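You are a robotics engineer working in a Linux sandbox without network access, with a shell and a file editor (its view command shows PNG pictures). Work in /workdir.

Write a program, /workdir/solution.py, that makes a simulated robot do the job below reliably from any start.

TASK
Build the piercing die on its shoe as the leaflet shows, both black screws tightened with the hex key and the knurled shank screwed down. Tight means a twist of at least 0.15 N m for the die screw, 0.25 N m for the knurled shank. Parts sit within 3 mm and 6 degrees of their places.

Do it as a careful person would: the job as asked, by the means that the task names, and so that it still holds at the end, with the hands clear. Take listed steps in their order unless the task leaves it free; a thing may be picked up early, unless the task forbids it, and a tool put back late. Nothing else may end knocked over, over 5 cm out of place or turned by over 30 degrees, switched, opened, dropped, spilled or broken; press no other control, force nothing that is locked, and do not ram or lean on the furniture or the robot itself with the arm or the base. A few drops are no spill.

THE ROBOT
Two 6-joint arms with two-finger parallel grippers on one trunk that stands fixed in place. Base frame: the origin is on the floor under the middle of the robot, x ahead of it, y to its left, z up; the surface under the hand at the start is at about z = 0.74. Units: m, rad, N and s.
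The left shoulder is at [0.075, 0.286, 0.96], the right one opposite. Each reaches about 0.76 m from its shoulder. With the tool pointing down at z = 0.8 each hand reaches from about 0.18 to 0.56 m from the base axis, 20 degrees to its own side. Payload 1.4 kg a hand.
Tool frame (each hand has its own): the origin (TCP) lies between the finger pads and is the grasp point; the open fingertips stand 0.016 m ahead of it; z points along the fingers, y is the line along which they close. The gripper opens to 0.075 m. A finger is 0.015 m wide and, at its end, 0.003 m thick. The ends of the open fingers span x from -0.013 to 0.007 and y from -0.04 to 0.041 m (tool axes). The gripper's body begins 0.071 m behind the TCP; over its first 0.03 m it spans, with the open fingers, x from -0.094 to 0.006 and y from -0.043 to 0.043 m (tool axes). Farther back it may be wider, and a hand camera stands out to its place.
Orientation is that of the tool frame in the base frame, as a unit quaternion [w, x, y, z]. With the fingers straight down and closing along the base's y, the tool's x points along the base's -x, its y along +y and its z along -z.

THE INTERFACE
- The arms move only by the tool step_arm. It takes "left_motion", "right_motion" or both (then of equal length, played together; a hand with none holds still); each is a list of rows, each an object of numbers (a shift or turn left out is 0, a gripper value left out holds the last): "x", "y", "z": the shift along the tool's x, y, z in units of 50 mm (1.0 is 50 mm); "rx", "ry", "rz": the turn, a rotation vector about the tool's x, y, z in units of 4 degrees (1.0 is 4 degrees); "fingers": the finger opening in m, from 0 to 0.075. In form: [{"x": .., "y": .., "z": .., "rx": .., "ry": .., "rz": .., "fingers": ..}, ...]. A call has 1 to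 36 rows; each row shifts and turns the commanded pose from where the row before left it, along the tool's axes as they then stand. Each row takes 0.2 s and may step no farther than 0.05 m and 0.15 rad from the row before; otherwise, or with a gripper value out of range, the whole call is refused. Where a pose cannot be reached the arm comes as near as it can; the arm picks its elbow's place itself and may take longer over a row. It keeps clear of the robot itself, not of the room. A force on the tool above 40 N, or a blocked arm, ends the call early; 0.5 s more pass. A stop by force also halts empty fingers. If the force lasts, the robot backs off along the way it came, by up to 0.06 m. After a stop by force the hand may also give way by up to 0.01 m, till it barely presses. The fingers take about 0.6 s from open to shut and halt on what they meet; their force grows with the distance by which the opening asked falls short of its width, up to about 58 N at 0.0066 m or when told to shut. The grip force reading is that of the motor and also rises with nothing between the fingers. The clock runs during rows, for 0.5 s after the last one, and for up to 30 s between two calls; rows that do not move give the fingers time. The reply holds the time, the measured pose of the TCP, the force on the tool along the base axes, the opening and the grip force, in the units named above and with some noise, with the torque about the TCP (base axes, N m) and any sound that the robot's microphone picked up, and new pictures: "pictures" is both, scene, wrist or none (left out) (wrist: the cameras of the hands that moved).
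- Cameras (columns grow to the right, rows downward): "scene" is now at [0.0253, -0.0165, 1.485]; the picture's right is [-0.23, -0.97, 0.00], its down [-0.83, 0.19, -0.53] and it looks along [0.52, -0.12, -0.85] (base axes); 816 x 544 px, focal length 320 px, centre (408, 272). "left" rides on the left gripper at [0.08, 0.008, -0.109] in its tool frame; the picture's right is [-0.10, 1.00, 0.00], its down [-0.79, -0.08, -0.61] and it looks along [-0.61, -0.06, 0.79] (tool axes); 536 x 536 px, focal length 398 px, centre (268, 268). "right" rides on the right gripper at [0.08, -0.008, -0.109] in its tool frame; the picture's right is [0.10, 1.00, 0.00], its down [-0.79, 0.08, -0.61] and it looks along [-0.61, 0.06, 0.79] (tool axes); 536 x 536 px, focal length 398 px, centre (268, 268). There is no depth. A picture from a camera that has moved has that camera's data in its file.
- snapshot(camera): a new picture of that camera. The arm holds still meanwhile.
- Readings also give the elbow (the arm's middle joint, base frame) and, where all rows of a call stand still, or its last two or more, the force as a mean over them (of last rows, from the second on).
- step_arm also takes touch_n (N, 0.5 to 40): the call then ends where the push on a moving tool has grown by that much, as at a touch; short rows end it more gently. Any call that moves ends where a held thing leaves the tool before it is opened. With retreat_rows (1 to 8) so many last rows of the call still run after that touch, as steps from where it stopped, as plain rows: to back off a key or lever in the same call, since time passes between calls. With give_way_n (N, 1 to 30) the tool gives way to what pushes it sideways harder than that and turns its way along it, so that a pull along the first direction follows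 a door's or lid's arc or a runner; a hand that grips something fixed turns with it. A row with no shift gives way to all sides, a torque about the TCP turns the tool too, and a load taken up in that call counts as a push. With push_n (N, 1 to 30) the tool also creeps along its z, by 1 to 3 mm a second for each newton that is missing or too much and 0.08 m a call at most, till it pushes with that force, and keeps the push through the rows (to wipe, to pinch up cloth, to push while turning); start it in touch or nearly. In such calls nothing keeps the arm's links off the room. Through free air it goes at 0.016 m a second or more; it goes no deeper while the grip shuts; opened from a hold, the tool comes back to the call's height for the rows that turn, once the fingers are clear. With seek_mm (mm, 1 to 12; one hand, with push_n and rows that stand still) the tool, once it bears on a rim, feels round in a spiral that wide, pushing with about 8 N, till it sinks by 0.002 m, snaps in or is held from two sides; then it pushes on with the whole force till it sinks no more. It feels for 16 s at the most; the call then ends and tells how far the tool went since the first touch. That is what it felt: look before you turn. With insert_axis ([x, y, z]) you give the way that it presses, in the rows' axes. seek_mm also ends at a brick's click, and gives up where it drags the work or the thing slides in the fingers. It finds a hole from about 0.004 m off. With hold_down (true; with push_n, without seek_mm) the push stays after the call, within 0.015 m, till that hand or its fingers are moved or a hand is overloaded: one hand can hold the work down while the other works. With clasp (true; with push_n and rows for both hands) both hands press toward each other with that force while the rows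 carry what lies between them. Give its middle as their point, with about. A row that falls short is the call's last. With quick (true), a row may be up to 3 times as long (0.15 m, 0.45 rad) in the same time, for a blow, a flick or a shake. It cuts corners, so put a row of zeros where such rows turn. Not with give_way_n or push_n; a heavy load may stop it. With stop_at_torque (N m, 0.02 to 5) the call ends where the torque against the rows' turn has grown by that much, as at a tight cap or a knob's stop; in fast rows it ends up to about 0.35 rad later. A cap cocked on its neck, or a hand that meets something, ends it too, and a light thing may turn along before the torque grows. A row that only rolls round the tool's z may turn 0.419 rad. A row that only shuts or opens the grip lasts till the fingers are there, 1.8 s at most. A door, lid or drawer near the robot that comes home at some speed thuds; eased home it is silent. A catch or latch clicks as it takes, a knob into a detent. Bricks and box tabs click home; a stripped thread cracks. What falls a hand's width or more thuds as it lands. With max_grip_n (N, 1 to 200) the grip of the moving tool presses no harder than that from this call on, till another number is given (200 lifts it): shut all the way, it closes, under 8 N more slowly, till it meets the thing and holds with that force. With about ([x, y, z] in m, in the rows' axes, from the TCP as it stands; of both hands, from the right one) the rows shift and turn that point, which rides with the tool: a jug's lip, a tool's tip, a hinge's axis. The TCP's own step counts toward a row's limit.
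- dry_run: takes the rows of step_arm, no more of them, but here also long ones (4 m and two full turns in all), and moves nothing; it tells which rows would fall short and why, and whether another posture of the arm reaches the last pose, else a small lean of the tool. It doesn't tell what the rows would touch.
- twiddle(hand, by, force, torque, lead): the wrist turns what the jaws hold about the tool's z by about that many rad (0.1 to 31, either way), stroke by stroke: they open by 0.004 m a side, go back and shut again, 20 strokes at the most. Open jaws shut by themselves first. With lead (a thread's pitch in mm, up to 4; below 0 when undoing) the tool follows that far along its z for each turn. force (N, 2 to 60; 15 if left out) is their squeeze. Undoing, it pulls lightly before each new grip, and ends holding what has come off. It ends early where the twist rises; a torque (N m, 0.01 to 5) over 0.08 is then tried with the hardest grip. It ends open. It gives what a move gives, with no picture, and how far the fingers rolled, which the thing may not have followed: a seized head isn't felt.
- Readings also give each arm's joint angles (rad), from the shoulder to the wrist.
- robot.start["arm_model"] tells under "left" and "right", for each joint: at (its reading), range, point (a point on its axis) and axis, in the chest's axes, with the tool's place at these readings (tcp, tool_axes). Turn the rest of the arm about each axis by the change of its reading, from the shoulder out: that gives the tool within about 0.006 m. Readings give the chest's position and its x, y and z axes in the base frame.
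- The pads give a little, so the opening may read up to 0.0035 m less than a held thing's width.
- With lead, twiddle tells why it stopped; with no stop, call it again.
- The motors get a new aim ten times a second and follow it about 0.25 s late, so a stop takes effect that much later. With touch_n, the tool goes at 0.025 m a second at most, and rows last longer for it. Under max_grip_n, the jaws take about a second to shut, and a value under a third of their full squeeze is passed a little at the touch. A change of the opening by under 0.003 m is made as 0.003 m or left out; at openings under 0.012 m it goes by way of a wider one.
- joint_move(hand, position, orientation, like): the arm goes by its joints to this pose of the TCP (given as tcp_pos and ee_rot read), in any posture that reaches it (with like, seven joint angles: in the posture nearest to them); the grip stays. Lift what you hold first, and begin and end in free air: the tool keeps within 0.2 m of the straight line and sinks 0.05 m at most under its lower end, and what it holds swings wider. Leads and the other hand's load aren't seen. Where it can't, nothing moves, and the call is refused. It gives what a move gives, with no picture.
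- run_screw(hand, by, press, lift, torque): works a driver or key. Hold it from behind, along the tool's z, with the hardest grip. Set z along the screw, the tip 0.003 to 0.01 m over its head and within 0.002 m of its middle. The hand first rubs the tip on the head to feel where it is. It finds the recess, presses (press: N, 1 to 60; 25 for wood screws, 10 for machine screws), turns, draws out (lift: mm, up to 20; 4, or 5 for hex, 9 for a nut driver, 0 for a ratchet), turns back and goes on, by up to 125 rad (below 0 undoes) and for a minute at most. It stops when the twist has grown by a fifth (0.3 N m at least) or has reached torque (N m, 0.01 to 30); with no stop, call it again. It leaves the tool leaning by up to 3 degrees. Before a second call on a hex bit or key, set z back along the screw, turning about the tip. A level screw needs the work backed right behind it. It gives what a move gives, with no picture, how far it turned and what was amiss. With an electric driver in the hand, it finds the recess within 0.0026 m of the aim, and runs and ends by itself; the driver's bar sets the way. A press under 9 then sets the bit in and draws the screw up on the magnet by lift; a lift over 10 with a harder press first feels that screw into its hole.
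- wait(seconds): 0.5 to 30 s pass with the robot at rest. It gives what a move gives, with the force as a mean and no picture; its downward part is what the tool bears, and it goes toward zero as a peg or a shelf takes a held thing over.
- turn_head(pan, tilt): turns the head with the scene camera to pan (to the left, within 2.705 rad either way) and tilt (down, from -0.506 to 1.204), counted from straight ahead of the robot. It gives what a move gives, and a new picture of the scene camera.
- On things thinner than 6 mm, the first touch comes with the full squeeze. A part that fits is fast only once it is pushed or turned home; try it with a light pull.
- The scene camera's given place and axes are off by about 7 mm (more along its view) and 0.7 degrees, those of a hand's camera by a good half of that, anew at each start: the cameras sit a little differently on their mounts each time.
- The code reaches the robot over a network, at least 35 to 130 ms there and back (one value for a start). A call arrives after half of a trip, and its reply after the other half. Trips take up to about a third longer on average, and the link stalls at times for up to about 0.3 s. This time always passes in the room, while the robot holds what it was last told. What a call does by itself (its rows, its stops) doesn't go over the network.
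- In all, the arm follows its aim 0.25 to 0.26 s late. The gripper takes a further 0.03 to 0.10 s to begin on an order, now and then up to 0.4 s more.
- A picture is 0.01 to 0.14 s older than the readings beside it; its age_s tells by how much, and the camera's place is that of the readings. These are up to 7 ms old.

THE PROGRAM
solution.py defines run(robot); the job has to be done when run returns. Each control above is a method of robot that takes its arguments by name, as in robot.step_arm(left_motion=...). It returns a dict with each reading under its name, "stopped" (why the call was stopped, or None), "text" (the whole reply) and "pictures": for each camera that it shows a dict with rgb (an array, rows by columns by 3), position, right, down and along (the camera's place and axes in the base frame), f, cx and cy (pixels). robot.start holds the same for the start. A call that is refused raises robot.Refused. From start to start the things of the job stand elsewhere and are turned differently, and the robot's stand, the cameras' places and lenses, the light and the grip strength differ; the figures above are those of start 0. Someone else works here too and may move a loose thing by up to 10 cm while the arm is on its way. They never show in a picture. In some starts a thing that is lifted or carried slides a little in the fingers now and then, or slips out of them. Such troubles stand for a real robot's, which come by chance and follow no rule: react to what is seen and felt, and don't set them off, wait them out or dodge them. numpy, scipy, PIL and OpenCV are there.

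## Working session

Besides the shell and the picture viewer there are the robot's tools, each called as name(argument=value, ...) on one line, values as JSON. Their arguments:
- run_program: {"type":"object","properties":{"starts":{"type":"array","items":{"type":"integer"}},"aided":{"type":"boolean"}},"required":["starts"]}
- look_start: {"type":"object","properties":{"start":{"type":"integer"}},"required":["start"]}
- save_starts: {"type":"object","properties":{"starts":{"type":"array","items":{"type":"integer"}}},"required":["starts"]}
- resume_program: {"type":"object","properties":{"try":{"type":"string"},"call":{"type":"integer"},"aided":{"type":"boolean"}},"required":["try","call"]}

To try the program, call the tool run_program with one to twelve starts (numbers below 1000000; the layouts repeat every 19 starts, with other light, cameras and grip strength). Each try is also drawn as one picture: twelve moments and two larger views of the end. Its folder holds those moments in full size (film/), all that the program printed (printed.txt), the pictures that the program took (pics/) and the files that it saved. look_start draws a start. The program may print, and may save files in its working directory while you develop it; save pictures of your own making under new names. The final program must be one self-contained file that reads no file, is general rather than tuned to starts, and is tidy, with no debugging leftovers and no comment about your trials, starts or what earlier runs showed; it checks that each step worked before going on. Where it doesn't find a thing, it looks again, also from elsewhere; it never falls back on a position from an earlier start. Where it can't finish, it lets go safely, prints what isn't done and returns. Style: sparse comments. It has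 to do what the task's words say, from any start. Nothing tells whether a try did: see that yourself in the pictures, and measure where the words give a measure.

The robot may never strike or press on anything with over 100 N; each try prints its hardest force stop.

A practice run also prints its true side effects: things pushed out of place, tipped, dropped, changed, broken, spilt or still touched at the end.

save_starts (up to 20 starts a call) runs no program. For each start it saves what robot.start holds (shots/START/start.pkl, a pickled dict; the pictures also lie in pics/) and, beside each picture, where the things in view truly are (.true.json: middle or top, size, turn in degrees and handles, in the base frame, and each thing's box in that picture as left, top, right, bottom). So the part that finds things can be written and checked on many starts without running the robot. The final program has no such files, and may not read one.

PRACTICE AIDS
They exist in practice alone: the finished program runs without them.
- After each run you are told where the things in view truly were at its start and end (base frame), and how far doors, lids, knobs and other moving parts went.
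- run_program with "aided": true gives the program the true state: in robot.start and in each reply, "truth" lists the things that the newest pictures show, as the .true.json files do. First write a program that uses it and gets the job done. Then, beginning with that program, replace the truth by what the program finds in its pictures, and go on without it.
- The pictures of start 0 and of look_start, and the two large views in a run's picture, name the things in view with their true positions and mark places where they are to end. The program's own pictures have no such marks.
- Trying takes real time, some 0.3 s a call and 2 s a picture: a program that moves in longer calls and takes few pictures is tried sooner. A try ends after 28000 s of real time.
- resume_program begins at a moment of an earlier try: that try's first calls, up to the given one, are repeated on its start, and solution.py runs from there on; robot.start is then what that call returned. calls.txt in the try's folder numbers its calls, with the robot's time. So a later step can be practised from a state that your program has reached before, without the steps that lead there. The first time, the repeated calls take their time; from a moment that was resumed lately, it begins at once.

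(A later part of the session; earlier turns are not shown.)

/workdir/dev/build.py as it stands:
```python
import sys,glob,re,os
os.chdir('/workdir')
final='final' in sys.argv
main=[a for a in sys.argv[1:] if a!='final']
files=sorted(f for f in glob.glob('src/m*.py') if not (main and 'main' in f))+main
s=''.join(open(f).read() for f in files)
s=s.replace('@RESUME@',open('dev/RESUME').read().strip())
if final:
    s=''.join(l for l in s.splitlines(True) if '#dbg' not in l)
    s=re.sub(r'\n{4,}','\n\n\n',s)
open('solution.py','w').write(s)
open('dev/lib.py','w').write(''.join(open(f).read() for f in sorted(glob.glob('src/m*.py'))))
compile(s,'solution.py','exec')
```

```bash
cd /workdir; ls runs | tail -20; for s in 135 144 141; do echo == $s; tail -40 runs/075_start$s/notes.txt; done
```

```text
073_start143
073_start144
073_start145
073_start146
073_start147
073_start148
073_start149
073_start150
074_start135
074_start136
074_start137
074_start139
074_start141
074_start143
075_start135
075_start136
075_start137
075_start139
075_start141
075_start144
== 135
  part bush [ 183.09 -127.69   13.5 ] 0 2.22 2487 7.52
  part key [ 249.81 -132.67    9.  ] 90 0.48 1522 7.88
  part screw [219.66 -57.79   6.13] 81 1.46 654 8.0
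  part pin [255.  -44.2  17.5] 0 2.5 384 7.87
key plan right 3.08 8.78 tilt 0 [ -0.   -12.08  68.13] drop 0 [ 249.81 -132.67    9.  ] to [ 455.24 -391.75    4.31]
    wide 0.17 141 0.19 141
  spot key q 0.28 0.73 share 0.19 141 [1.5 0.5 0. ] [ 0.03 -3.04  0.36 -0.12]
TROUBLE the key lies otherwise than it seemed
key plan right 1.45 8.33 tilt 0 [ 0. 13. 78.] drop 0 [ 251.31 -132.17    9.  ] to [374.78 218.89   6.  ]
    wide 0.36 168 0.39 168
  spot key q 0.39 1.0 share 0.39 168 [-4.  3.  0.] [-0.01  1.04  0.18  1.34]
   miss [ 0.46 -0.14  0.61]
  grip 0.0 6.75 [0.06 0.89 0.43 0.07 0.18 0.02]
LOST the key did not come between the fingers
sweep 65 10 0 0
  part bush [ 182.58 -127.17   13.5 ] 0 2.28 2542 7.24
  part key [ 250.53 -131.18    9.  ] 90 0.72 2243 6.43
  part pin [255.   -43.97  17.5 ] 0 2.75 409 7.88
  part screw [219.05 -57.69   6.13] 81 1.46 666 8.0
key plan right 1.4 8.33 tilt 0 [ 0. 13. 78.] drop 0 [ 250.53 -131.18    9.  ] to [374.78 218.89   6.  ]
  spot key q 0.66 1.0 share 0.37 169 [1.5 2.5 0. ] [-0.54 -0.28  0.14  0.59]
   miss [0.18 0.08 0.3 ]
  grip 0.0 6.75 [ 0.13  0.09  0.15 -0.12  0.1   0.08]
LOST the key did not come between the fingers
sweep 65 10 0 0
  part bush [ 181.89 -128.11   13.5 ] 0 2.39 2630 7.56
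  part key [ 249.72 -131.26    9.  ] 90 0.37 1173 7.74
  part pin [ 244.57 -236.79    5.  ] 90 1.42 440 7.46
  part screw [219.59 -57.76   6.13] 81 1.12 503 8.0
key plan right 4.55 8.78 tilt 0 [ -0.   -12.08  68.13] drop 0 [ 249.72 -131.26    9.  ] to [ 455.24 -391.75    4.31]
  spot key q 0.71 0.53 share 0.11 111 [30.   -5.25  0.  ] [-0.1   0.37 -0.13  0.34]
TROUBLE the key lies otherwise than it seemed
key plan right 1.15 8.33 tilt 0 [ 0. 13. 78.] drop 0 [ 279.72 -136.51    9.  ] to [374.78 218.89   6.  ]
  spot key q 1.19 0.89 share 0.56 113 [-29.25   7.5    0.  ] [ 0.01 -0.53  0.89  0.23]
TROUBLE the key lies otherwise than it seemed
key plan right 4.84 8.78 tilt 0 [ -0.   -12.08  68.13] drop 0 [ 250.48 -129.81    9.45] to [ 455.24 -391.75    4.31]
  spot key q 0.78 0.47 share 0.19 106 [32.25 -5.25  0.  ] [-0.01  1.18 -0.24  0.59]
TROUBLE the key lies otherwise than it seemed
GAVE UP the key could not be brought to its place
== state 782 
== 144
sweep 76 11 2 0
  part block [ 556.81 -519.48    8.  ] 0 1.96 9343 6.72
  part key [ 516.09 -604.73    9.  ] 90 0.79 2309 6.52
key plan right 1.41 1.41 tilt 180 [-0.   -8.72 53.13] drop 0 [ 516.09 -604.73    9.  ] to [303.28 133.28   9.  ]
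  spot key q 0.93 0.83 share 0.38 157 [3. 2. 0.] [-1.11  0.54 -0.1   0.71]
    wide 0.28 203 0.29 204
  sight key 0.29 204 [-0.06  1.29 -0.57] -0.0
LOST the key is not where it was
sweep 76 12 5 0
  part block [ 557.88 -520.31    8.  ] 0 1.83 8790 7.78
  part key [ 516.04 -604.5     9.  ] 90 0.67 1991 6.86
key plan right 1.03 0.78 tilt 180 [ -0.   -10.28  55.8 ] drop 0 [ 516.04 -604.5     9.  ] to [303.28 133.28   9.  ]
  spot key q 0.59 0.66 share 0.13 157 [-5. -2.  0.] [ 0.31  1.07 -0.27  0.14]
   miss [1.07 0.63 0.15]
  grip 0.0 6.75 [-0.71  0.58  0.99  0.11 -0.33  0.15]
LOST the key did not come between the fingers
sweep 76 11 2 0
  part block [ 557.41 -520.88    8.  ] 0 1.79 8478 7.98
  part key [ 518.57 -604.39    9.  ] 90 0.63 1736 6.64
key plan right 1.42 1.41 tilt 180 [-0.   -8.72 53.13] drop 0 [ 518.57 -604.39    9.  ] to [303.28 133.28   9.  ]
  spot key q 0.79 0.8 share 0.25 153 [5.  0.5 0. ] [-1.21  0.96  0.04  0.8 ]
    wide 0.33 209 0.32 209
  sight key 0.33 209 [ 0.68  1.56 -0.31] -0.0
   miss [-0.09 -0.43 -0.41]
  grip 0.0 6.75 [ 0.29  0.3   0.53 -0.19  0.11  0.13]
LOST the key did not come between the fingers
sweep 76 10 2 0
  part block [ 556.36 -518.31    8.  ] 0 2.04 9617 7.45
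  part key [ 517.68 -604.72    9.  ] 90 0.72 2053 6.88
key plan right 1.09 0.78 tilt 180 [ -0.   -10.28  55.8 ] drop 0 [ 517.68 -604.72    9.  ] to [303.28 133.28   9.  ]
    wide 0.18 159 0.29 160
  spot key q 0.5 0.61 share 0.29 160 [4.5 1.  0. ] [ 1.33  0.73 -0.38 -1.08]
   miss [-0.97  0.21  0.08]
  grip 0.0 6.75 [ 0.87  0.52  1.63 -0.16  0.26 -0.  ]
LOST the key did not come between the fingers
sweep 76 13 2 0
  part block [ 557.76 -518.51    8.  ] 0 1.96 9500 7.62
  part key [ 518.88 -604.44    9.  ] 90 0.82 2419 6.51
GAVE UP the key could not be brought to its place
== state 835 
== 141
   track 2 0.88 223 [ 0.16 -0.26  2.31] arm [-0.82  0.05  1.23] [0.6  0.3  0.31]
  foot [ 9.67 -0.03 -4.1 ]
  PECK 1.68 3.19 inf
   host right 0.92 136 [ 0.45  0.12  1.93  0.13 -0.04 -0.04] [0.43 0.42 0.4 ]
   host left 0.76 139 [-4.28 -0.49 -0.92 -0.08  0.07 -0.04] [0.38 1.44 0.47]
    wide 0.88 235 0.88 235
   track 2 0.88 235 [-0.11 -0.46 -2.11] arm [-1.18 -0.12 -0.89] [0.58 0.3  0.33]
   miss [ 1.19  0.09 -0.39]
   down 15.38 8.15 [ 3.36 -3.25] F [-3.8  0.9  5.7] 1.0
   host right 0.96 165 [-0.28  0.34 -1.95  0.18 -0.03  0.18] [0.38 0.38 0.36]
   host left 0.82 136 [-4.24 -0.27 -0.99 -0.08  0.07 -0.04] [0.38 1.45 0.48]
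    wide 0.9 226 0.91 226
   track 2 0.9 226 [ 0.06 -0.25  1.81] arm [-0.92 -0.54  0.94] [0.6  0.3  0.31]
  foot [ 5.54  1.71 -4.02]
  PECK -0.52 3.56 inf
   host right 0.91 139 [ 0.25 -0.05  1.56  0.17 -0.04 -0.04] [0.42 0.41 0.4 ]
   host left 0.78 139 [-4.15 -0.63 -0.89  0.01  0.05 -0.07] [0.38 1.43 0.48]
    wide 0.87 235 0.87 235
   track 2 0.87 235 [-0.12 -0.08 -1.76] arm [-1.11 -0.53 -0.83] [0.58 0.3  0.32]
   miss [ 0.28 -0.2  -0.86]
   down 15.47 9.9 [ 3.42 -0.37] F [-1.4  1.   4.6] -1.1
   host right 0.98 166 [-0.37 -1.51 -1.68  0.21  0.01  0.1 ] [0.38 0.38 0.36]
   host left 0.77 137 [-4.22 -0.44 -1.01 -0.04  0.09  0.  ] [0.38 1.45 0.48]
    wide 0.9 225 0.9 225
   track 2 0.9 225 [0.32 1.66 1.52] arm [-0.67  1.02  0.72] [0.6  0.3  0.31]
  foot [ 4.02  3.37 -4.09]
  PECK -2.51 2.58 inf
   host right 0.91 137 [ 0.64  0.52  1.25  0.21 -0.02 -0.07] [0.42 0.4  0.39]
   host left 0.8 139 [-4.12 -0.69 -0.95 -0.02  0.08 -0.06] [0.38 1.41 0.47]
    wide 0.87 233 0.88 233
   track 2 0.87 233 [-0.52 -0.71 -1.42] arm [-1.34  0.47 -0.71] [0.58 0.3  0.32]
   miss [ 0.46 -0.44 -0.06]
   down 1.91 -1 [1.17 0.1 ] F [0.3 0.6 0.5] 1.7
   host right 0.85 221 [-0.2  -0.52 -1.16  0.08  0.06  0.03] [0.38 0.37 0.35]
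   host left 0.74 132 [-4.18 -0.74 -0.91  0.01  0.03 -0.05] [0.38 1.41 0.48]
    wide 0.86 202 0.86 202
   track 2 0.86 202 [0.22 0.55 1.12] arm [-1.03  0.93  0.41] [0.6  0.31 0.3 ]
  foot [ -0.23   0.17 -18.48]
    wide 0.9 103 0.93 102
  sight key 0.9 103 [-2.35  0.91 -0.66] -0.39
```

```bash
cd /workdir; wc -l src/*.py; cat dev/x_k.py; diff <(cat v/final2.py) <(python dev/build.py final >/dev/null; cat solution.py)
```

```text
   119 src/m0_geom.py
   161 src/m1_arm.py
    69 src/m2_view.py
   215 src/m3_things.py
   185 src/m4_edges.py
    97 src/m4b_calib.py
    75 src/m4c_scene.py
   253 src/m4d_parts.py
   240 src/m5_body.py
   193 src/m6_survey.py
   281 src/m7_plan.py
   405 src/m8_hands.py
   198 src/m8b_screw.py
   200 src/m9_build.py
    10 src/m9_main.py
  2701 total

def run(robot):
    b=Builder(robot)
    Builder.fetch_early=lambda s:None
    b.prepare()
    t0=time.time()
    def bad():
        screws=[Thing('screw',b.shoe.pose@shift(*p,24.5)) for p in SCREWS]
        stance,strokes=b.key_plan(screws)
        b.origin=stance;hold=stance.hold
        off=Hold(shift(x=31*np.sign(hold.pose[0,3]+1e-9 ))@hold.pose,hold.pinch,18,0)
        s2=Stance(stance.seat,stance.arm,off,stance.part@off.pose,35,0,stance.opening,0)
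        if stance.arm.margin(s2.tool)<0.02:
            off=Hold(shift(x=-31*np.sign(hold.pose[0,3]+1e-9 ))@hold.pose,hold.pinch,18,0)
            s2=Stance(stance.seat,stance.arm,off,stance.part@off.pose,35,0,stance.opening,0)
        b.pick(b.key,s2)
        b.grip=inverse(hold.pose)
        arm,stroke=stance.arm,strokes[0]
        head=apply(screws[0].pose,UP*29);seat=Seat(screws[0].pose,[b.shoe],50)
        b.travel(arm,shift(*head+14*UP)@frame(stroke.start[:3,:3],0)@inverse(b.grip))
        van=b.vantages(arm,head+np.outer((1,15,50),UP),[arm.pose])
        b.watch_key(hold,van,seat)
        raise Trouble('not noticed')
    try:
        b.attempt(bad)
        save(b,'stow')
        b.stow_key()
        b.stow_key()
        print('stowed')
    except (Trouble,Lost) as e:
        print('GAVE UP',e);note('GAVE UP',e);save(b)
    b.withdraw()
    print('calls',b.calls,'real',round(time.time()-t0))
1204c1204,1205
<         self.holder, self.held, self.grip, self.clamp, self.doubt = None, None, np.eye(4), 0.0, 1.0
---
>         self.holder, self.held, self.grip, self.clamp = None, None, np.eye(4), 0.0
>         self.doubt, self.key_adrift = 1.0, False
1948c1949
<         thing.pose = arm.pose @ self.grip
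---
>         thing.pose, self.key_adrift = arm.pose @ self.grip, thing is self.key and fit.share < 0.5
2085c2086
<         self.grip, self.doubt = twist(slip) @ inverse(hold.pose), 1.0
---
>         self.grip, self.doubt, self.key_adrift = twist(slip) @ inverse(hold.pose), 1.0, False
2114c2115
<             if self.track(self.observe(arm, vantages, seat)) < 0.33 and attempt > 2:
---
>             if self.track(self.observe(arm, vantages, seat)) < 0.33 and attempt > 2 or self.key_adrift:
2135c2136,2137
<         if foot[2] > (-13 if kind == 'key' else -4) or norm(foot[:2]) > (1.8 if kind == 'shank' else 3 if foot[2] > -7 else 7):
---
>         play = 1.8 if kind == 'shank' else 3 if foot[2] > -7 else 7
>         if foot[2] > (-13 if kind == 'key' else -4) or norm(foot[:2]) > play or self.key_adrift:
2206c2208
<         self.set_down(Stance(Seat(tool @ self.grip), arm, hold, tool, 40, 0, opening, 0))
---
>         self.set_down(Stance(Seat(tool @ self.grip, topples=thing is self.key), arm, hold, tool, 40, 0, opening, 0))
2333a2336,2337
>             if not self.held or self.key_adrift:
>                 return
2340,2341d2343
<             if not self.held:
<                 return
2358c2360
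<         share = self.track(self.observe(self.holder, vantages, seat))
---
>         self.track(self.observe(self.holder, vantages, seat))
2361c2363
<         if share < 0.4 or abs(slip[0]) > 16 or abs(slip[2] - 3) > 9 or tilt > rad(12):
---
>         if self.key_adrift or abs(slip[0]) > 16 or abs(slip[2] - 3) > 9 or tilt > rad(12):
2460c2462
<         if self.held and not self.origin.skew:
---
>         if self.held and not self.origin.skew and not self.key_adrift:
```

```bash
cd /workdir; cat src/m8_hands.py
```

```text
# ---------------------------------------------------------------- watching one hand with the other

class Watcher(Planner):
    """Measures a part against its hosts with both hand cameras."""

    def vantages(self, arm, points, swept):
        """Poses of the other hand, clear of this one's poses, that give some points a second line of sight."""
        observer = self.partner(arm)
        neighbour = np.vstack([arm.skeleton(T) for T in swept])
        obstacles, screen = Obstacles(self.others()), Obstacles([*self.others(), whole_hand(arm)])
        everything = Obstacles([*self.others(), *(Thing(self.held.kind, T @ self.grip) for T in swept if self.held)])
        clutter = Obstacles([t for t in self.others() if not t.firm])
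        cloud, middle, poses = self.cloud(observer, 75), points.mean(0), []
        for _ in range(3000):
            T = self.aim(observer, middle, *self.random.uniform((190, -100, 5, -25), (600, 100, 60, 25)), row=150)
            if (observer.margin(T) > 0.05 and not screen.hidden(points, (T @ observer.eye)[:3, 3]).any()
                    and self.gap(cloud, T, everything) > 20 and apart(observer.skeleton(T), neighbour) > 45):
                poses.append(T)
                if len(poses) == 100:
                    break
        own = arm.pose @ arm.eye
        rays = np.array([own, *(T @ observer.eye for T in poses)])[:, :3, 3] - middle
        sights = unit(rays) / norm(rays, axis=1)[:, None] * np.sqrt(np.clip(4 * unit(rays)[:, 2:], 0.1, 1))
        sights *= [[1 - 0.9 * clutter.hidden(ring(*middle, 14, 8)[0], middle + ray).mean()] for ray in rays]
        worth = abs(np.cross(sights[:, None], sights)[..., 2])
        local = apply(inverse(own), points)
        sees = (abs(local[:, :2] / local[:, 2:]) < 0.6).all() and not obstacles.hidden(points, own[:3, 3]).any()
        worth[0] *= 2 * (sees and unit(rays[0])[2] > 0.27)
        worth[:, 0] = 0
        while worth.max() > 0:
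            pair = [i for i in np.unravel_index(worth.argmax(), worth.shape) if i]
            route = [observer.pose] + [poses[i - 1] for i in pair]
            barred = [i for i, A, B in zip(pair, route, route[1:]) if not self.path(observer, A, B, 75, 0)]
            if not barred:
                note('  vantages', len(poses), [(round(norm(rays[i])), round(np.degrees(np.arctan2(*rays[i, 1::-1]))), round(np.degrees(np.arcsin(unit(rays[i])[2])))) for i in pair], 'barred', (worth.sum(1) + worth.sum(0) == 0).sum())  #dbg
                return route[1:]
            worth[barred[0]] = worth[:, barred[0]] = 0
        note('  NO vantages')  #dbg
        return []

    def observe(self, arm, vantages, seat):
        """Views of both hands, set right by a seat's hosts. The vantages are visited back and forth."""
        observer, hand = self.partner(arm), whole_hand(arm)
        views = [self.look(arm)]
        for T in vantages:
            if norm(observer.pose[:3, 3] - T[:3, 3]) < 10 or self.approach(observer, T):
                views.append(self.look(observer))
                views[-1].screens = [hand]
        vantages.reverse()
        if self.held:
            self.held.pose = arm.pose @ self.grip
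        return self.by_hosts(views, seat)

    def by_hosts(self, views, seat):
        group = Group(seat.hosts, seat.entry)
        for view in views:
            fit = Fit([view], group, group.pose, loose(2, 0.005), self.things, (7, 4, 2, 2))
            if fit.share < 0.65 and fit.count > 20:
                wide = wide_fit([view], group, group.pose, loose(3.5, 0.005), self.things, self.random)
                note('   widehost', fit.share, wide.share, (wide.pose - fit.pose)[:3, 3])  #dbg
                fit = wide if wide.share > fit.share + 0.1 else fit
            view.play = (2 if view is views[0] else 3.5) * np.eye(3)
            if fit.share > 0.45 and fit.count > 20:
                view.pose = group.pose @ inverse(fit.pose) @ view.pose
                view.play = np.linalg.cholesky(fit.covariance[:3, :3] + 0.1 * np.eye(3))
            elif fit.count > 20: shot(self, view, 'nohost', *seat.hosts)  #dbg
            note('   host', view.arm.name, fit.share, fit.count, untwist(inverse(group.pose) @ fit.pose) * [1, 1, 1, 57, 57, 57], norm(view.play, axis=1))  #dbg
        return views

    def fit_in_hand(self, views, tool, grip, doubt=1.0):
        return wide_fit(views, self.held, tool @ grip, doubt * slipping(grip), self.others(), self.random)

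    def fits_along(self, views, tool, fit, direction, distances):
        """Fits of the held thing from places along a line in the tool's frame."""
        grip, start = inverse(tool) @ fit.poses[0], np.r_[np.zeros(6), fit.plays]
        return [Fit(views, self.held, tool @ shift(*distance * direction) @ grip, slipping(grip) / 2, self.others(), (3, 2, 2), start)
                for distance in distances]

    def track(self, views):
        """Sets right how the held thing sits in the fingers, and where the hand is. The first view is its own.

        Returns the share of its outline that was found.
        """
        arm, thing = self.holder, self.held
        tool = views[0].pose @ inverse(arm.eye)
        fit = self.fit_in_hand(views, tool, self.grip, self.doubt)
        for sunk in (0, 5, 10) if fit.share < 0.78 else ():
            slid = self.fit_in_hand(views, shift(z=-sunk) @ tool, self.grip, 1 if sunk else 2.5)
            if slid.share > fit.share + 0.1 and slid.share * slid.count > 1.15 * fit.share * fit.count + 8:
                note('  SLID', sunk, fit.share, fit.count, slid.share, slid.count, (slid.pose - fit.pose)[:3, 3])  #dbg
                fit = slid
        if thing.kind == 'pillar' and fit.pose[2, 2] > 0.8:  # its sides look the same when it has sunk
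            slid = max(self.fits_along(views, tool, fit, -self.grip[:3, 2], range(4, 64, 4)), key=lambda fit: fit.surplus)
            note('   axial', fit.surplus, slid.surplus, (slid.pose - fit.pose)[:3, 3])  #dbg
            fit = slid if slid.surplus > fit.surplus + 5 else fit
        if fit.support < 0.5 and len(views) > 1:  # the hand's own camera barely sees depth
            ray = unit((apply(self.grip, UP * thing.shape.height / 2) - arm.eye[:3, 3]) * (1, 0, 1))
            rivals = self.fits_along(views, tool, fit, ray, (-2, 2, -4, 4, -6, 6))
            was = fit  #dbg
            fit = max((f for f in rivals if f.share > 0.42 and f.support > fit.support + 0.18), key=lambda f: f.support, default=fit)
            if fit is not was: note('  DEPTH', was.share, was.support, fit.share, fit.support, (fit.pose - was.pose)[:3, 3])  #dbg
        before = arm.pose @ self.grip  #dbg
        if fit.share > 0.4:
            self.grip, self.doubt = inverse(tool) @ fit.poses[0], 0.6
            arm.astray = arm.astray + fit.pose[:3, 3] - (arm.pose @ self.grip)[:3, 3]
        thing.pose, self.key_adrift = arm.pose @ self.grip, thing is self.key and fit.share < 0.5
        note('   track', len(views), fit.share, fit.count, fit.pose[:3, 3] - before[:3, 3], 'arm', arm.astray, np.sqrt(fit.covariance.diagonal()[:3]) if fit.share else '')  #dbg
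        for view, T in zip(views, fit.poses): shot(self, view, 'track', Thing(thing.kind, T))  #dbg
        return fit.share


# ---------------------------------------------------------------- handling parts

# Where a part is tried when it lands on the rim of its hole.
PECKS = [(r * np.cos(a), r * np.sin(a)) for r, count in ((0, 2), (1.8, 6), (3.6, 10))
         for a in np.arange(count) * 2 * np.pi / count + r]


class Handler(Watcher):
    """Picks parts up and sets them down."""

    def descend(self, arm, goal, point, offsets, tolerance=5.0, tries=3):
        """Steps down through offsets from a pose, steering a point of the tool back over its place.

        Returns the pose that has to be asked for to get there.
        """
        trim = np.zeros(3)
        for _ in range(tries):
            for offset in offsets:
                stopped = self.slide(arm, shift(*trim + offset) @ goal, 10)
                miss = apply(goal, point) + offset - apply(arm.pose, point)
                if stopped or miss[2] < -5.5 and arm.force[2] > 6:
                    note('   blocked', miss, offset, arm.force)  #dbg
                    raise Trouble(f'the {arm.name} hand lands on something')
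                trim += 0.7 * np.clip(miss, -4, 4)
            note('   miss', miss)  #dbg
            if norm(miss[:2]) < tolerance:
                break
        if norm(miss) > 10:
            raise Trouble(f'the {arm.name} hand does not get to its place')
        return shift(*trim) @ goal

    def way_down(self, thing, stance, goal):
        """Offsets for the way down to a grip; they give way to what leaves a finger little room."""
        cloud, across = self.cloud(stance.arm, stance.opening), unit(goal[:3, 1] * (1, 1, 0))
        points, walls, part = apply(goal, cloud[:, :3]), Obstacles(self.others(thing)), Obstacles([thing])

        def room(offset):
            return min(4.5, (walls.distance(points + offset, 60) - cloud[:, 3]).min(), part.distance(points + offset).min() + 1.5)

        steps = np.outer((min(norm(stance.away), 20), 10, 4, 0), unit(stance.away))
        offsets = [max((step + y * across for y in (0, -1, 1, -2, 2, -3, 3, -4, 4)), key=room) for step in steps]
        if min(map(room, offsets)) < -2.5:
            raise Trouble(f'the {thing.kind} lies too close to something')
        return [offsets[0] - steps[0] + stance.away, *offsets]

    def press_down(self, arm, goal, point, step=6.0):
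        """Lowers the tool to a pose, or till it bears on something. Returns how far a point of it is short."""
        level, free = apply(goal, point)[2], min(arm.force[2], 3)
        height = short = apply(arm.pose, point)[2] - level
        while True:
            height = max(min(short - step, height - 2), -1)
            stopped = self.follow(arm, [shift(z=height) @ goal], 3)
            short = apply(arm.pose, point)[2] - level
            if stopped or height == -1 or short - height > step * (0.7 if arm.force[2] > free + 4 else 1.6):
                note('   down', short, height, apply(arm.pose, point)[:2] - apply(goal, point)[:2], 'F', arm.force, free)  #dbg
                return short

    def spot(self, thing, view):
        """Finds a part anew near where it was."""
        others = self.others(thing)

        def outline(guess):
            return Fit([view], thing, guess.thing.pose, sliding(thing, guess.thing.pose, 1.5, 0.05, 0.5), others, (4, 3, 2, 2))

        evidence = [Evidence(view, self.bench, [t for t in self.fixed() if t is not thing])]
        guess = Guess(thing.kind, thing.pose, evidence, others).search(8, rad(16))
        if (rival := guess.or_reversed()) is not guess and outline(rival).share > outline(guess).share - 0.05:
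            guess = rival
        if guess.quality < 0.8:
            rival = Guess(thing.kind, thing.pose, evidence, others).search(24, rad(40))
            guess = rival if rival.quality > max(guess.quality + 0.3, 0.7) else guess
        pose, fit = guess.thing.pose, outline(guess)
        if guess.quality < 0.5:
            rival = wide_fit([view], thing, thing.pose, sliding(thing, thing.pose, 2, 0.05, 0.5), others, self.random)
            fit = max(fit, rival, key=lambda fit: fit.share)
        note('  spot', thing.kind, 'q', guess.quality, guess.cover, 'share', fit.share, fit.count, guess.thing.middle - thing.middle, fit.moved if fit.share else '')  #dbg
        shot(self, view, 'spot', Thing(thing.kind, fit.pose if fit.share > 0.4 else pose))  #dbg
        if guess.quality < 0.25 and fit.share <= 0.4:
            raise Lost(thing, 'is not where it was')
        thing.pose = fit.pose if fit.share > 0.4 else pose

    def sight(self, thing, view):
        """Sets a hand right by its view of a part whose place is known. The key may lean and turn in its hole."""
        in_hole, view.play = thing.kind == 'key' and thing.pose[2, 2] > 0.9, 2 * np.eye(3)
        ways = np.c_[sliding(thing, thing.pose, 0.5, 0.03), in_hole * np.diag([0, 0, 0, 0.02, 0.02, 0.07])[:, 3:]]
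        fit = wide_fit([view], thing, thing.pose, ways, self.others(thing), self.random)
        note('  sight', thing.kind, fit.share, fit.count, fit.pose[:3, 3] - fit.poses[0][:3, 3], np.degrees(yaw_of(inverse(thing.pose) @ fit.pose)))  #dbg
        shot(self, view, 'spot', Thing(thing.kind, fit.poses[0]))  #dbg
        if fit.share < (0.55 if in_hole else 0.3 * (fit.count > 50)):
            evidence = [Evidence(view, self.bench, [t for t in self.fixed() if t is not thing])]
            if not in_hole or Guess('key', thing.pose, evidence, self.others(thing)).search(9, rad(24)).quality < 0.5:
                raise Lost(thing, 'is not where it was')
        if fit.share > 0.4:
            view.arm.astray = view.arm.astray + thing.pose[:3, 3] - fit.poses[0][:3, 3]
            thing.pose = thing.pose @ rot_z(in_hole * yaw_of(inverse(thing.pose) @ fit.pose))

    def look_down(self, arm, thing, near):
        """A steep view of a part, from a place near a pose."""
        obstacles, screen, cloud = Obstacles(self.others()), Obstacles(self.others(thing)), self.cloud(arm, 75)
        points, best = apply(thing.pose, thing.shape.skin[::5]), (np.inf, None)
        for _ in range(600):
            T = self.aim(arm, thing.middle, *self.random.uniform((190, -70, -10, -15), (400, 70, 45, 15)))
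            eye = (T @ arm.eye)[:3, 3]
            cost = (norm(eye - thing.middle) / 60 + 20 * max(0.75 - unit(eye - thing.middle)[2], 0)
                    + norm(untwist(inverse(near) @ T)[3:]))
            if cost < best[0] and arm.margin(T) > 0.05 and self.gap(cloud, T, obstacles) > 20:
                best = min(best, (cost + 8 * screen.hidden(points, eye).mean(), T), key=lambda choice: choice[0])
        if best[1] is not None:
            self.approach(arm, best[1])
        return self.look(arm)

    def pick(self, thing, stance):
        arm, hold = stance.arm, stance.hold
        variant, hover = inverse(thing.pose) @ stance.part, shift(*stance.away) @ stance.tool
        eye, pinch = (hover @ arm.eye)[:3, 3], apply(stance.tool, hold.pinch)
        around = pinch + np.vstack([np.eye(3)[:2], -np.eye(3)[:2]]) * 10
        poor = unit(eye - pinch)[2] < 0.5 or Obstacles(self.others(thing)).hidden(around, eye).sum() > 1
        stowed = thing.kind == 'key' and stance.seat.hosts
        self.use(arm)
        if poor and not stowed:
            self.spot(thing, self.look_down(arm, thing, hover))
        clouds = {w: self.cloud(arm, w) for w in np.minimum(stance.opening + np.array((10, 20)), 75)}
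        roomy = [w for w, cloud in clouds.items()
                 if min(self.gap(cloud, hover, Obstacles(self.others())), self.berth(arm, cloud, hover)) > 5]
        self.travel(arm, hover, max(roomy, default=stance.opening))
        (self.sight if poor or stowed else self.spot)(thing, self.look(arm))
        thing.pose = thing.pose @ variant
        stance.astray = (arm.astray + (stance.part - thing.pose)[:3, 3]).clip(-4, 4)
        goal = thing.pose @ hold.askew(stance.skew)
        if norm(goal[:3, :3] - stance.tool[:3, :3]) > 0.7 or norm((goal - stance.tool)[:3, 3]) > 13 or arm.margin(goal) < -0.03:
            raise Trouble(f'the {thing.kind} lies otherwise than it seemed')
        start, *offsets = self.way_down(thing, stance, goal)
        if np.any(np.array(offsets)[:, :2]): note('  aside', norm(np.array(offsets)[:, :2], axis=1))  #dbg
        self.slide(arm, shift(*start) @ goal, fingers=stance.opening)
        self.descend(arm, goal, (0, 0, 10), offsets)
        self.stay(arm, 1, fingers=0)
        note('  grip', arm.width, hold.width, untwist(inverse(goal) @ arm.pose) * [1, 1, 1, 57, 57, 57])  #dbg
        if not -3.6 < arm.width - hold.width < 1:
            self.let_go(arm, stance)
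            raise Lost(thing, 'did not come between the fingers')
        slip = untwist(inverse(arm.pose) @ goal) * (1, 0, 1, 0, 1, 0)
        self.holder, self.held, self.clamp = arm, thing, arm.width
        self.grip, self.doubt, self.key_adrift = twist(slip) @ inverse(hold.pose), 1.0, False
        self.slide(arm, shift(z=max(stance.rise, 35)) @ goal, 8)
        if stance.skew:
            view = self.look(arm)
            grips = [twist(slip) @ inverse(hold.askew(angle)) for angle in np.linspace(0, stance.skew, 4)]
            shares = [self.fit_in_hand([view], arm.pose, grip).share for grip in grips]
            note('  skew', stance.skew, np.array(shares))  #dbg
            if max(shares) > shares[0] + 0.1:
                self.grip = grips[np.argmax(shares)]
                raise Trouble(f'the {thing.kind} sits askew in the fingers')
        if thing.kind == 'pillar' and stance.seat.hosts:
            self.track([self.look(arm)])
            self.doubt = 1.0

    def let_go(self, arm, stance):
        if self.held:
            self.send(arm, [shift(z=1) @ arm.reading])
            self.held.pose = arm.pose @ self.grip
        self.holder = self.held = None
        self.stay(arm, 1, fingers=stance.opening)
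        self.slide(arm, shift(*rot_z(stance.turn)[:3, :3] @ stance.away) @ arm.pose)

    def insert(self, stance):
        """Puts the held part into or onto its hosts. Returns the vantages from which that was watched."""
        arm, seat = stance.arm, stance.seat
        hover = shift(z=stance.rise) @ stance.part @ inverse(self.grip)
        self.travel(arm, hover)
        arm.astray, jams = stance.astray, 0
        vantages = self.vantages(arm, seat.entry + np.outer((4, 12), UP), [hover, stance.tool])
        for attempt, (x, y) in enumerate(PECKS):
            if self.track(self.observe(arm, vantages, seat)) < 0.33 and attempt > 2 or self.key_adrift:
                break
            foot, goal = self.grip[:3, 3], shift(x, y) @ stance.part @ inverse(self.grip)
            goal = self.descend(arm, goal, foot, np.outer(seat.depth + np.array((9, 5, 2.5)), UP), 1.2)
            short = self.push_in(stance, goal, vantages)
            jams += short < seat.depth
            if short < min(6, seat.depth - stance.drop - 7) or jams == 3:
                return vantages
            note('  PECK', x, y, short)  #dbg
            self.slide(arm, shift(z=seat.depth + 10) @ goal)
        raise Trouble(f'the {self.held.kind} does not go in')

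    def push_in(self, stance, goal, vantages):
        """Lowers the held part, and looks where the feel leaves a doubt. Returns how far it stuck short, or inf."""
        arm, seat, kind = stance.arm, stance.seat, self.held.kind
        short = stance.drop + self.press_down(arm, shift(z=stance.drop) @ goal, self.grip[:3, 3])
        if short > seat.depth - 2:
            return np.inf
        if short < min(stance.drop + 3, seat.depth - 10) and kind not in ('shank', 'key'):
            return 0
        self.track(self.observe(arm, vantages, seat))
        foot = self.held.pose[:3, 3] - seat.entry
        note('  foot', foot)  #dbg
        play = 1.8 if kind == 'shank' else 3 if foot[2] > -7 else 7
        if foot[2] > (-13 if kind == 'key' else -4) or norm(foot[:2]) > play or self.key_adrift:
            return np.inf
        short = foot[2] + seat.depth - stance.drop
        if short < 4 or kind == 'shank':
            return 0
        for i, (x, y) in enumerate(PECKS[1:8 if foot[2] < -12 else 2]):
            goal = shift(2 * x, 2 * y, stance.drop) @ stance.part @ inverse(self.grip)
            if i:
                self.slide(arm, shift(z=foot[2] + seat.depth - stance.drop + 6) @ goal, 4)
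            if (short := self.press_down(arm, goal, self.grip[:3, 3], 7 if i else 9)) < 4.5:
                break
        return short

    def centre(self, stance, vantages):
        """Shifts the held part, which has play in its seat, till it rests in the middle."""
        for _ in range(3):
            self.track(self.observe(stance.arm, vantages, stance.seat))
            note('  centre', (self.held.pose - stance.part)[:3, 3])  #dbg
            if norm((self.held.pose - stance.part)[:2, 3]) < 1.1:
                return
            self.land(stance, 0.8)

    def land(self, stance, tolerance=5.0):
        arm, foot = stance.arm, self.grip[:3, 3]
        goal = self.descend(arm, stance.part @ inverse(self.grip), foot, np.outer((9, 6, 4), UP), tolerance)
        self.press_down(arm, goal, foot)

    def set_down(self, stance):
        """Brings the held part to a seat and lets go."""
        thing, arm, seat = self.held, stance.arm, stance.seat
        self.use(arm)
        if seat.hosts:
            vantages = self.insert(stance)
            if thing.kind == 'plate':
                self.centre(stance, vantages)
        else:
            self.travel(arm, shift(z=stance.rise) @ stance.part @ inverse(self.grip))
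            self.track([self.look(arm)])
            self.land(stance)
        if stance.turn:
            self.follow(arm, [about(seat.entry, a) @ arm.pose for a in np.linspace(0, stance.turn, 8)], 15)
        self.let_go(arm, stance)
        thing.pose, thing.seat = seat.pose, seat
        if seat.topples:
            self.find_again(thing)
        elif thing.kind == 'key' and seat.hosts:
            thing.pose = about(seat.entry, stance.turn) @ stance.part
            self.check_key(arm)
        elif seat.hosts:
            self.inspect(thing, self.observe(arm, vantages, seat))

    def check_key(self, arm):
        self.use(arm)
        self.sight(self.key, self.look_down(arm, self.key, arm.pose))

    def lay_down(self, rest):
        """Sets the held part on a free place, the same way up as in a pose in which it rested."""
        arm, thing, hold = self.holder, self.held, Hold(inverse(self.grip), (0, 0, 0), self.clamp, 0)
        rest = shift(*-rest[:2, 3], -apply(rest, thing.shape.vertices)[:, 2].min()) @ rest
        opening, obstacles = min(self.clamp + 15, 75), Obstacles(self.others())
        cloud = self.cloud(arm, opening)

        def ease(tool):
            margin = min(arm.margin(tool), arm.margin(shift(z=40) @ tool), 0.3)
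            if margin < 0:
                return margin
            gap = (obstacles.distance(apply(tool, cloud[:, :3]), 80) - cloud[:, 3]).min()
            return min(margin, gap / 40, self.berth(arm, cloud, tool) / 60)

        tool = max((flat(x, y, rad(yaw)) @ rest @ hold.pose for x, y in self.free_places(thing, 12) for yaw in range(0, 360, 15)), key=ease)
        note('  lay down', tool[:3, 3], ease(tool))  #dbg
        if ease(tool) < 0:
            raise Trouble(f'there is no place for the {thing.kind}')
        self.set_down(Stance(Seat(tool @ self.grip, topples=thing is self.key), arm, hold, tool, 40, 0, opening, 0))

    def inspect(self, thing, views):
        """Checks that a part that was let go sits in its seat. A bad verdict needs a second look."""
        seat, play = thing.seat, 0.5 if thing.shape.round else 2
        poses = [shift(z=z) @ seat.pose for z in (0, *np.arange(5, seat.depth + 3, 4))]
        for second in (False, True):
            if second:
                top = ring(*thing.pose[:2, 3], thing.pose[2, 3] + thing.shape.height + 2, 13, 6)[0]
                views = self.by_hosts(self.sweep(top, 3), seat) or views
            fits = [Fit(views, thing, T, sliding(thing, T, play, 0.02, 1.5), self.others(thing), (4, 3, 2, 2)) for T in poses]
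            best = max(fits, key=lambda fit: fit.share + 0.12 * (fit is fits[0]))
            off = best.pose[:3, 3] - seat.pose[:3, 3]
            note('  inspect', thing.kind, best.share, best.count, off, np.degrees(wrap(yaw_of(best.pose) - yaw_of(seat.pose))), [round(float(f.share), 2) for f in fits][:6], self.near(Thing(thing.kind, seat.pose)))  #dbg
            for view, T in zip(views, best.poses): shot(self, view, 'seat', Thing(thing.kind, T))  #dbg
            gone = best.share < 0.35 and fits[0].count > 30
            thing.pose = best.pose if not gone and (off[2] > 3.5 or not thing.shape.round) else seat.pose
            if not gone and off[2] < 3.5 and norm(off[:2]) < 3:
                return
            note('DOUBT')  #dbg
        if gone:
            raise Lost(thing, 'is not in its place')
        raise Trouble(f'the {thing.kind} does not sit right')
```

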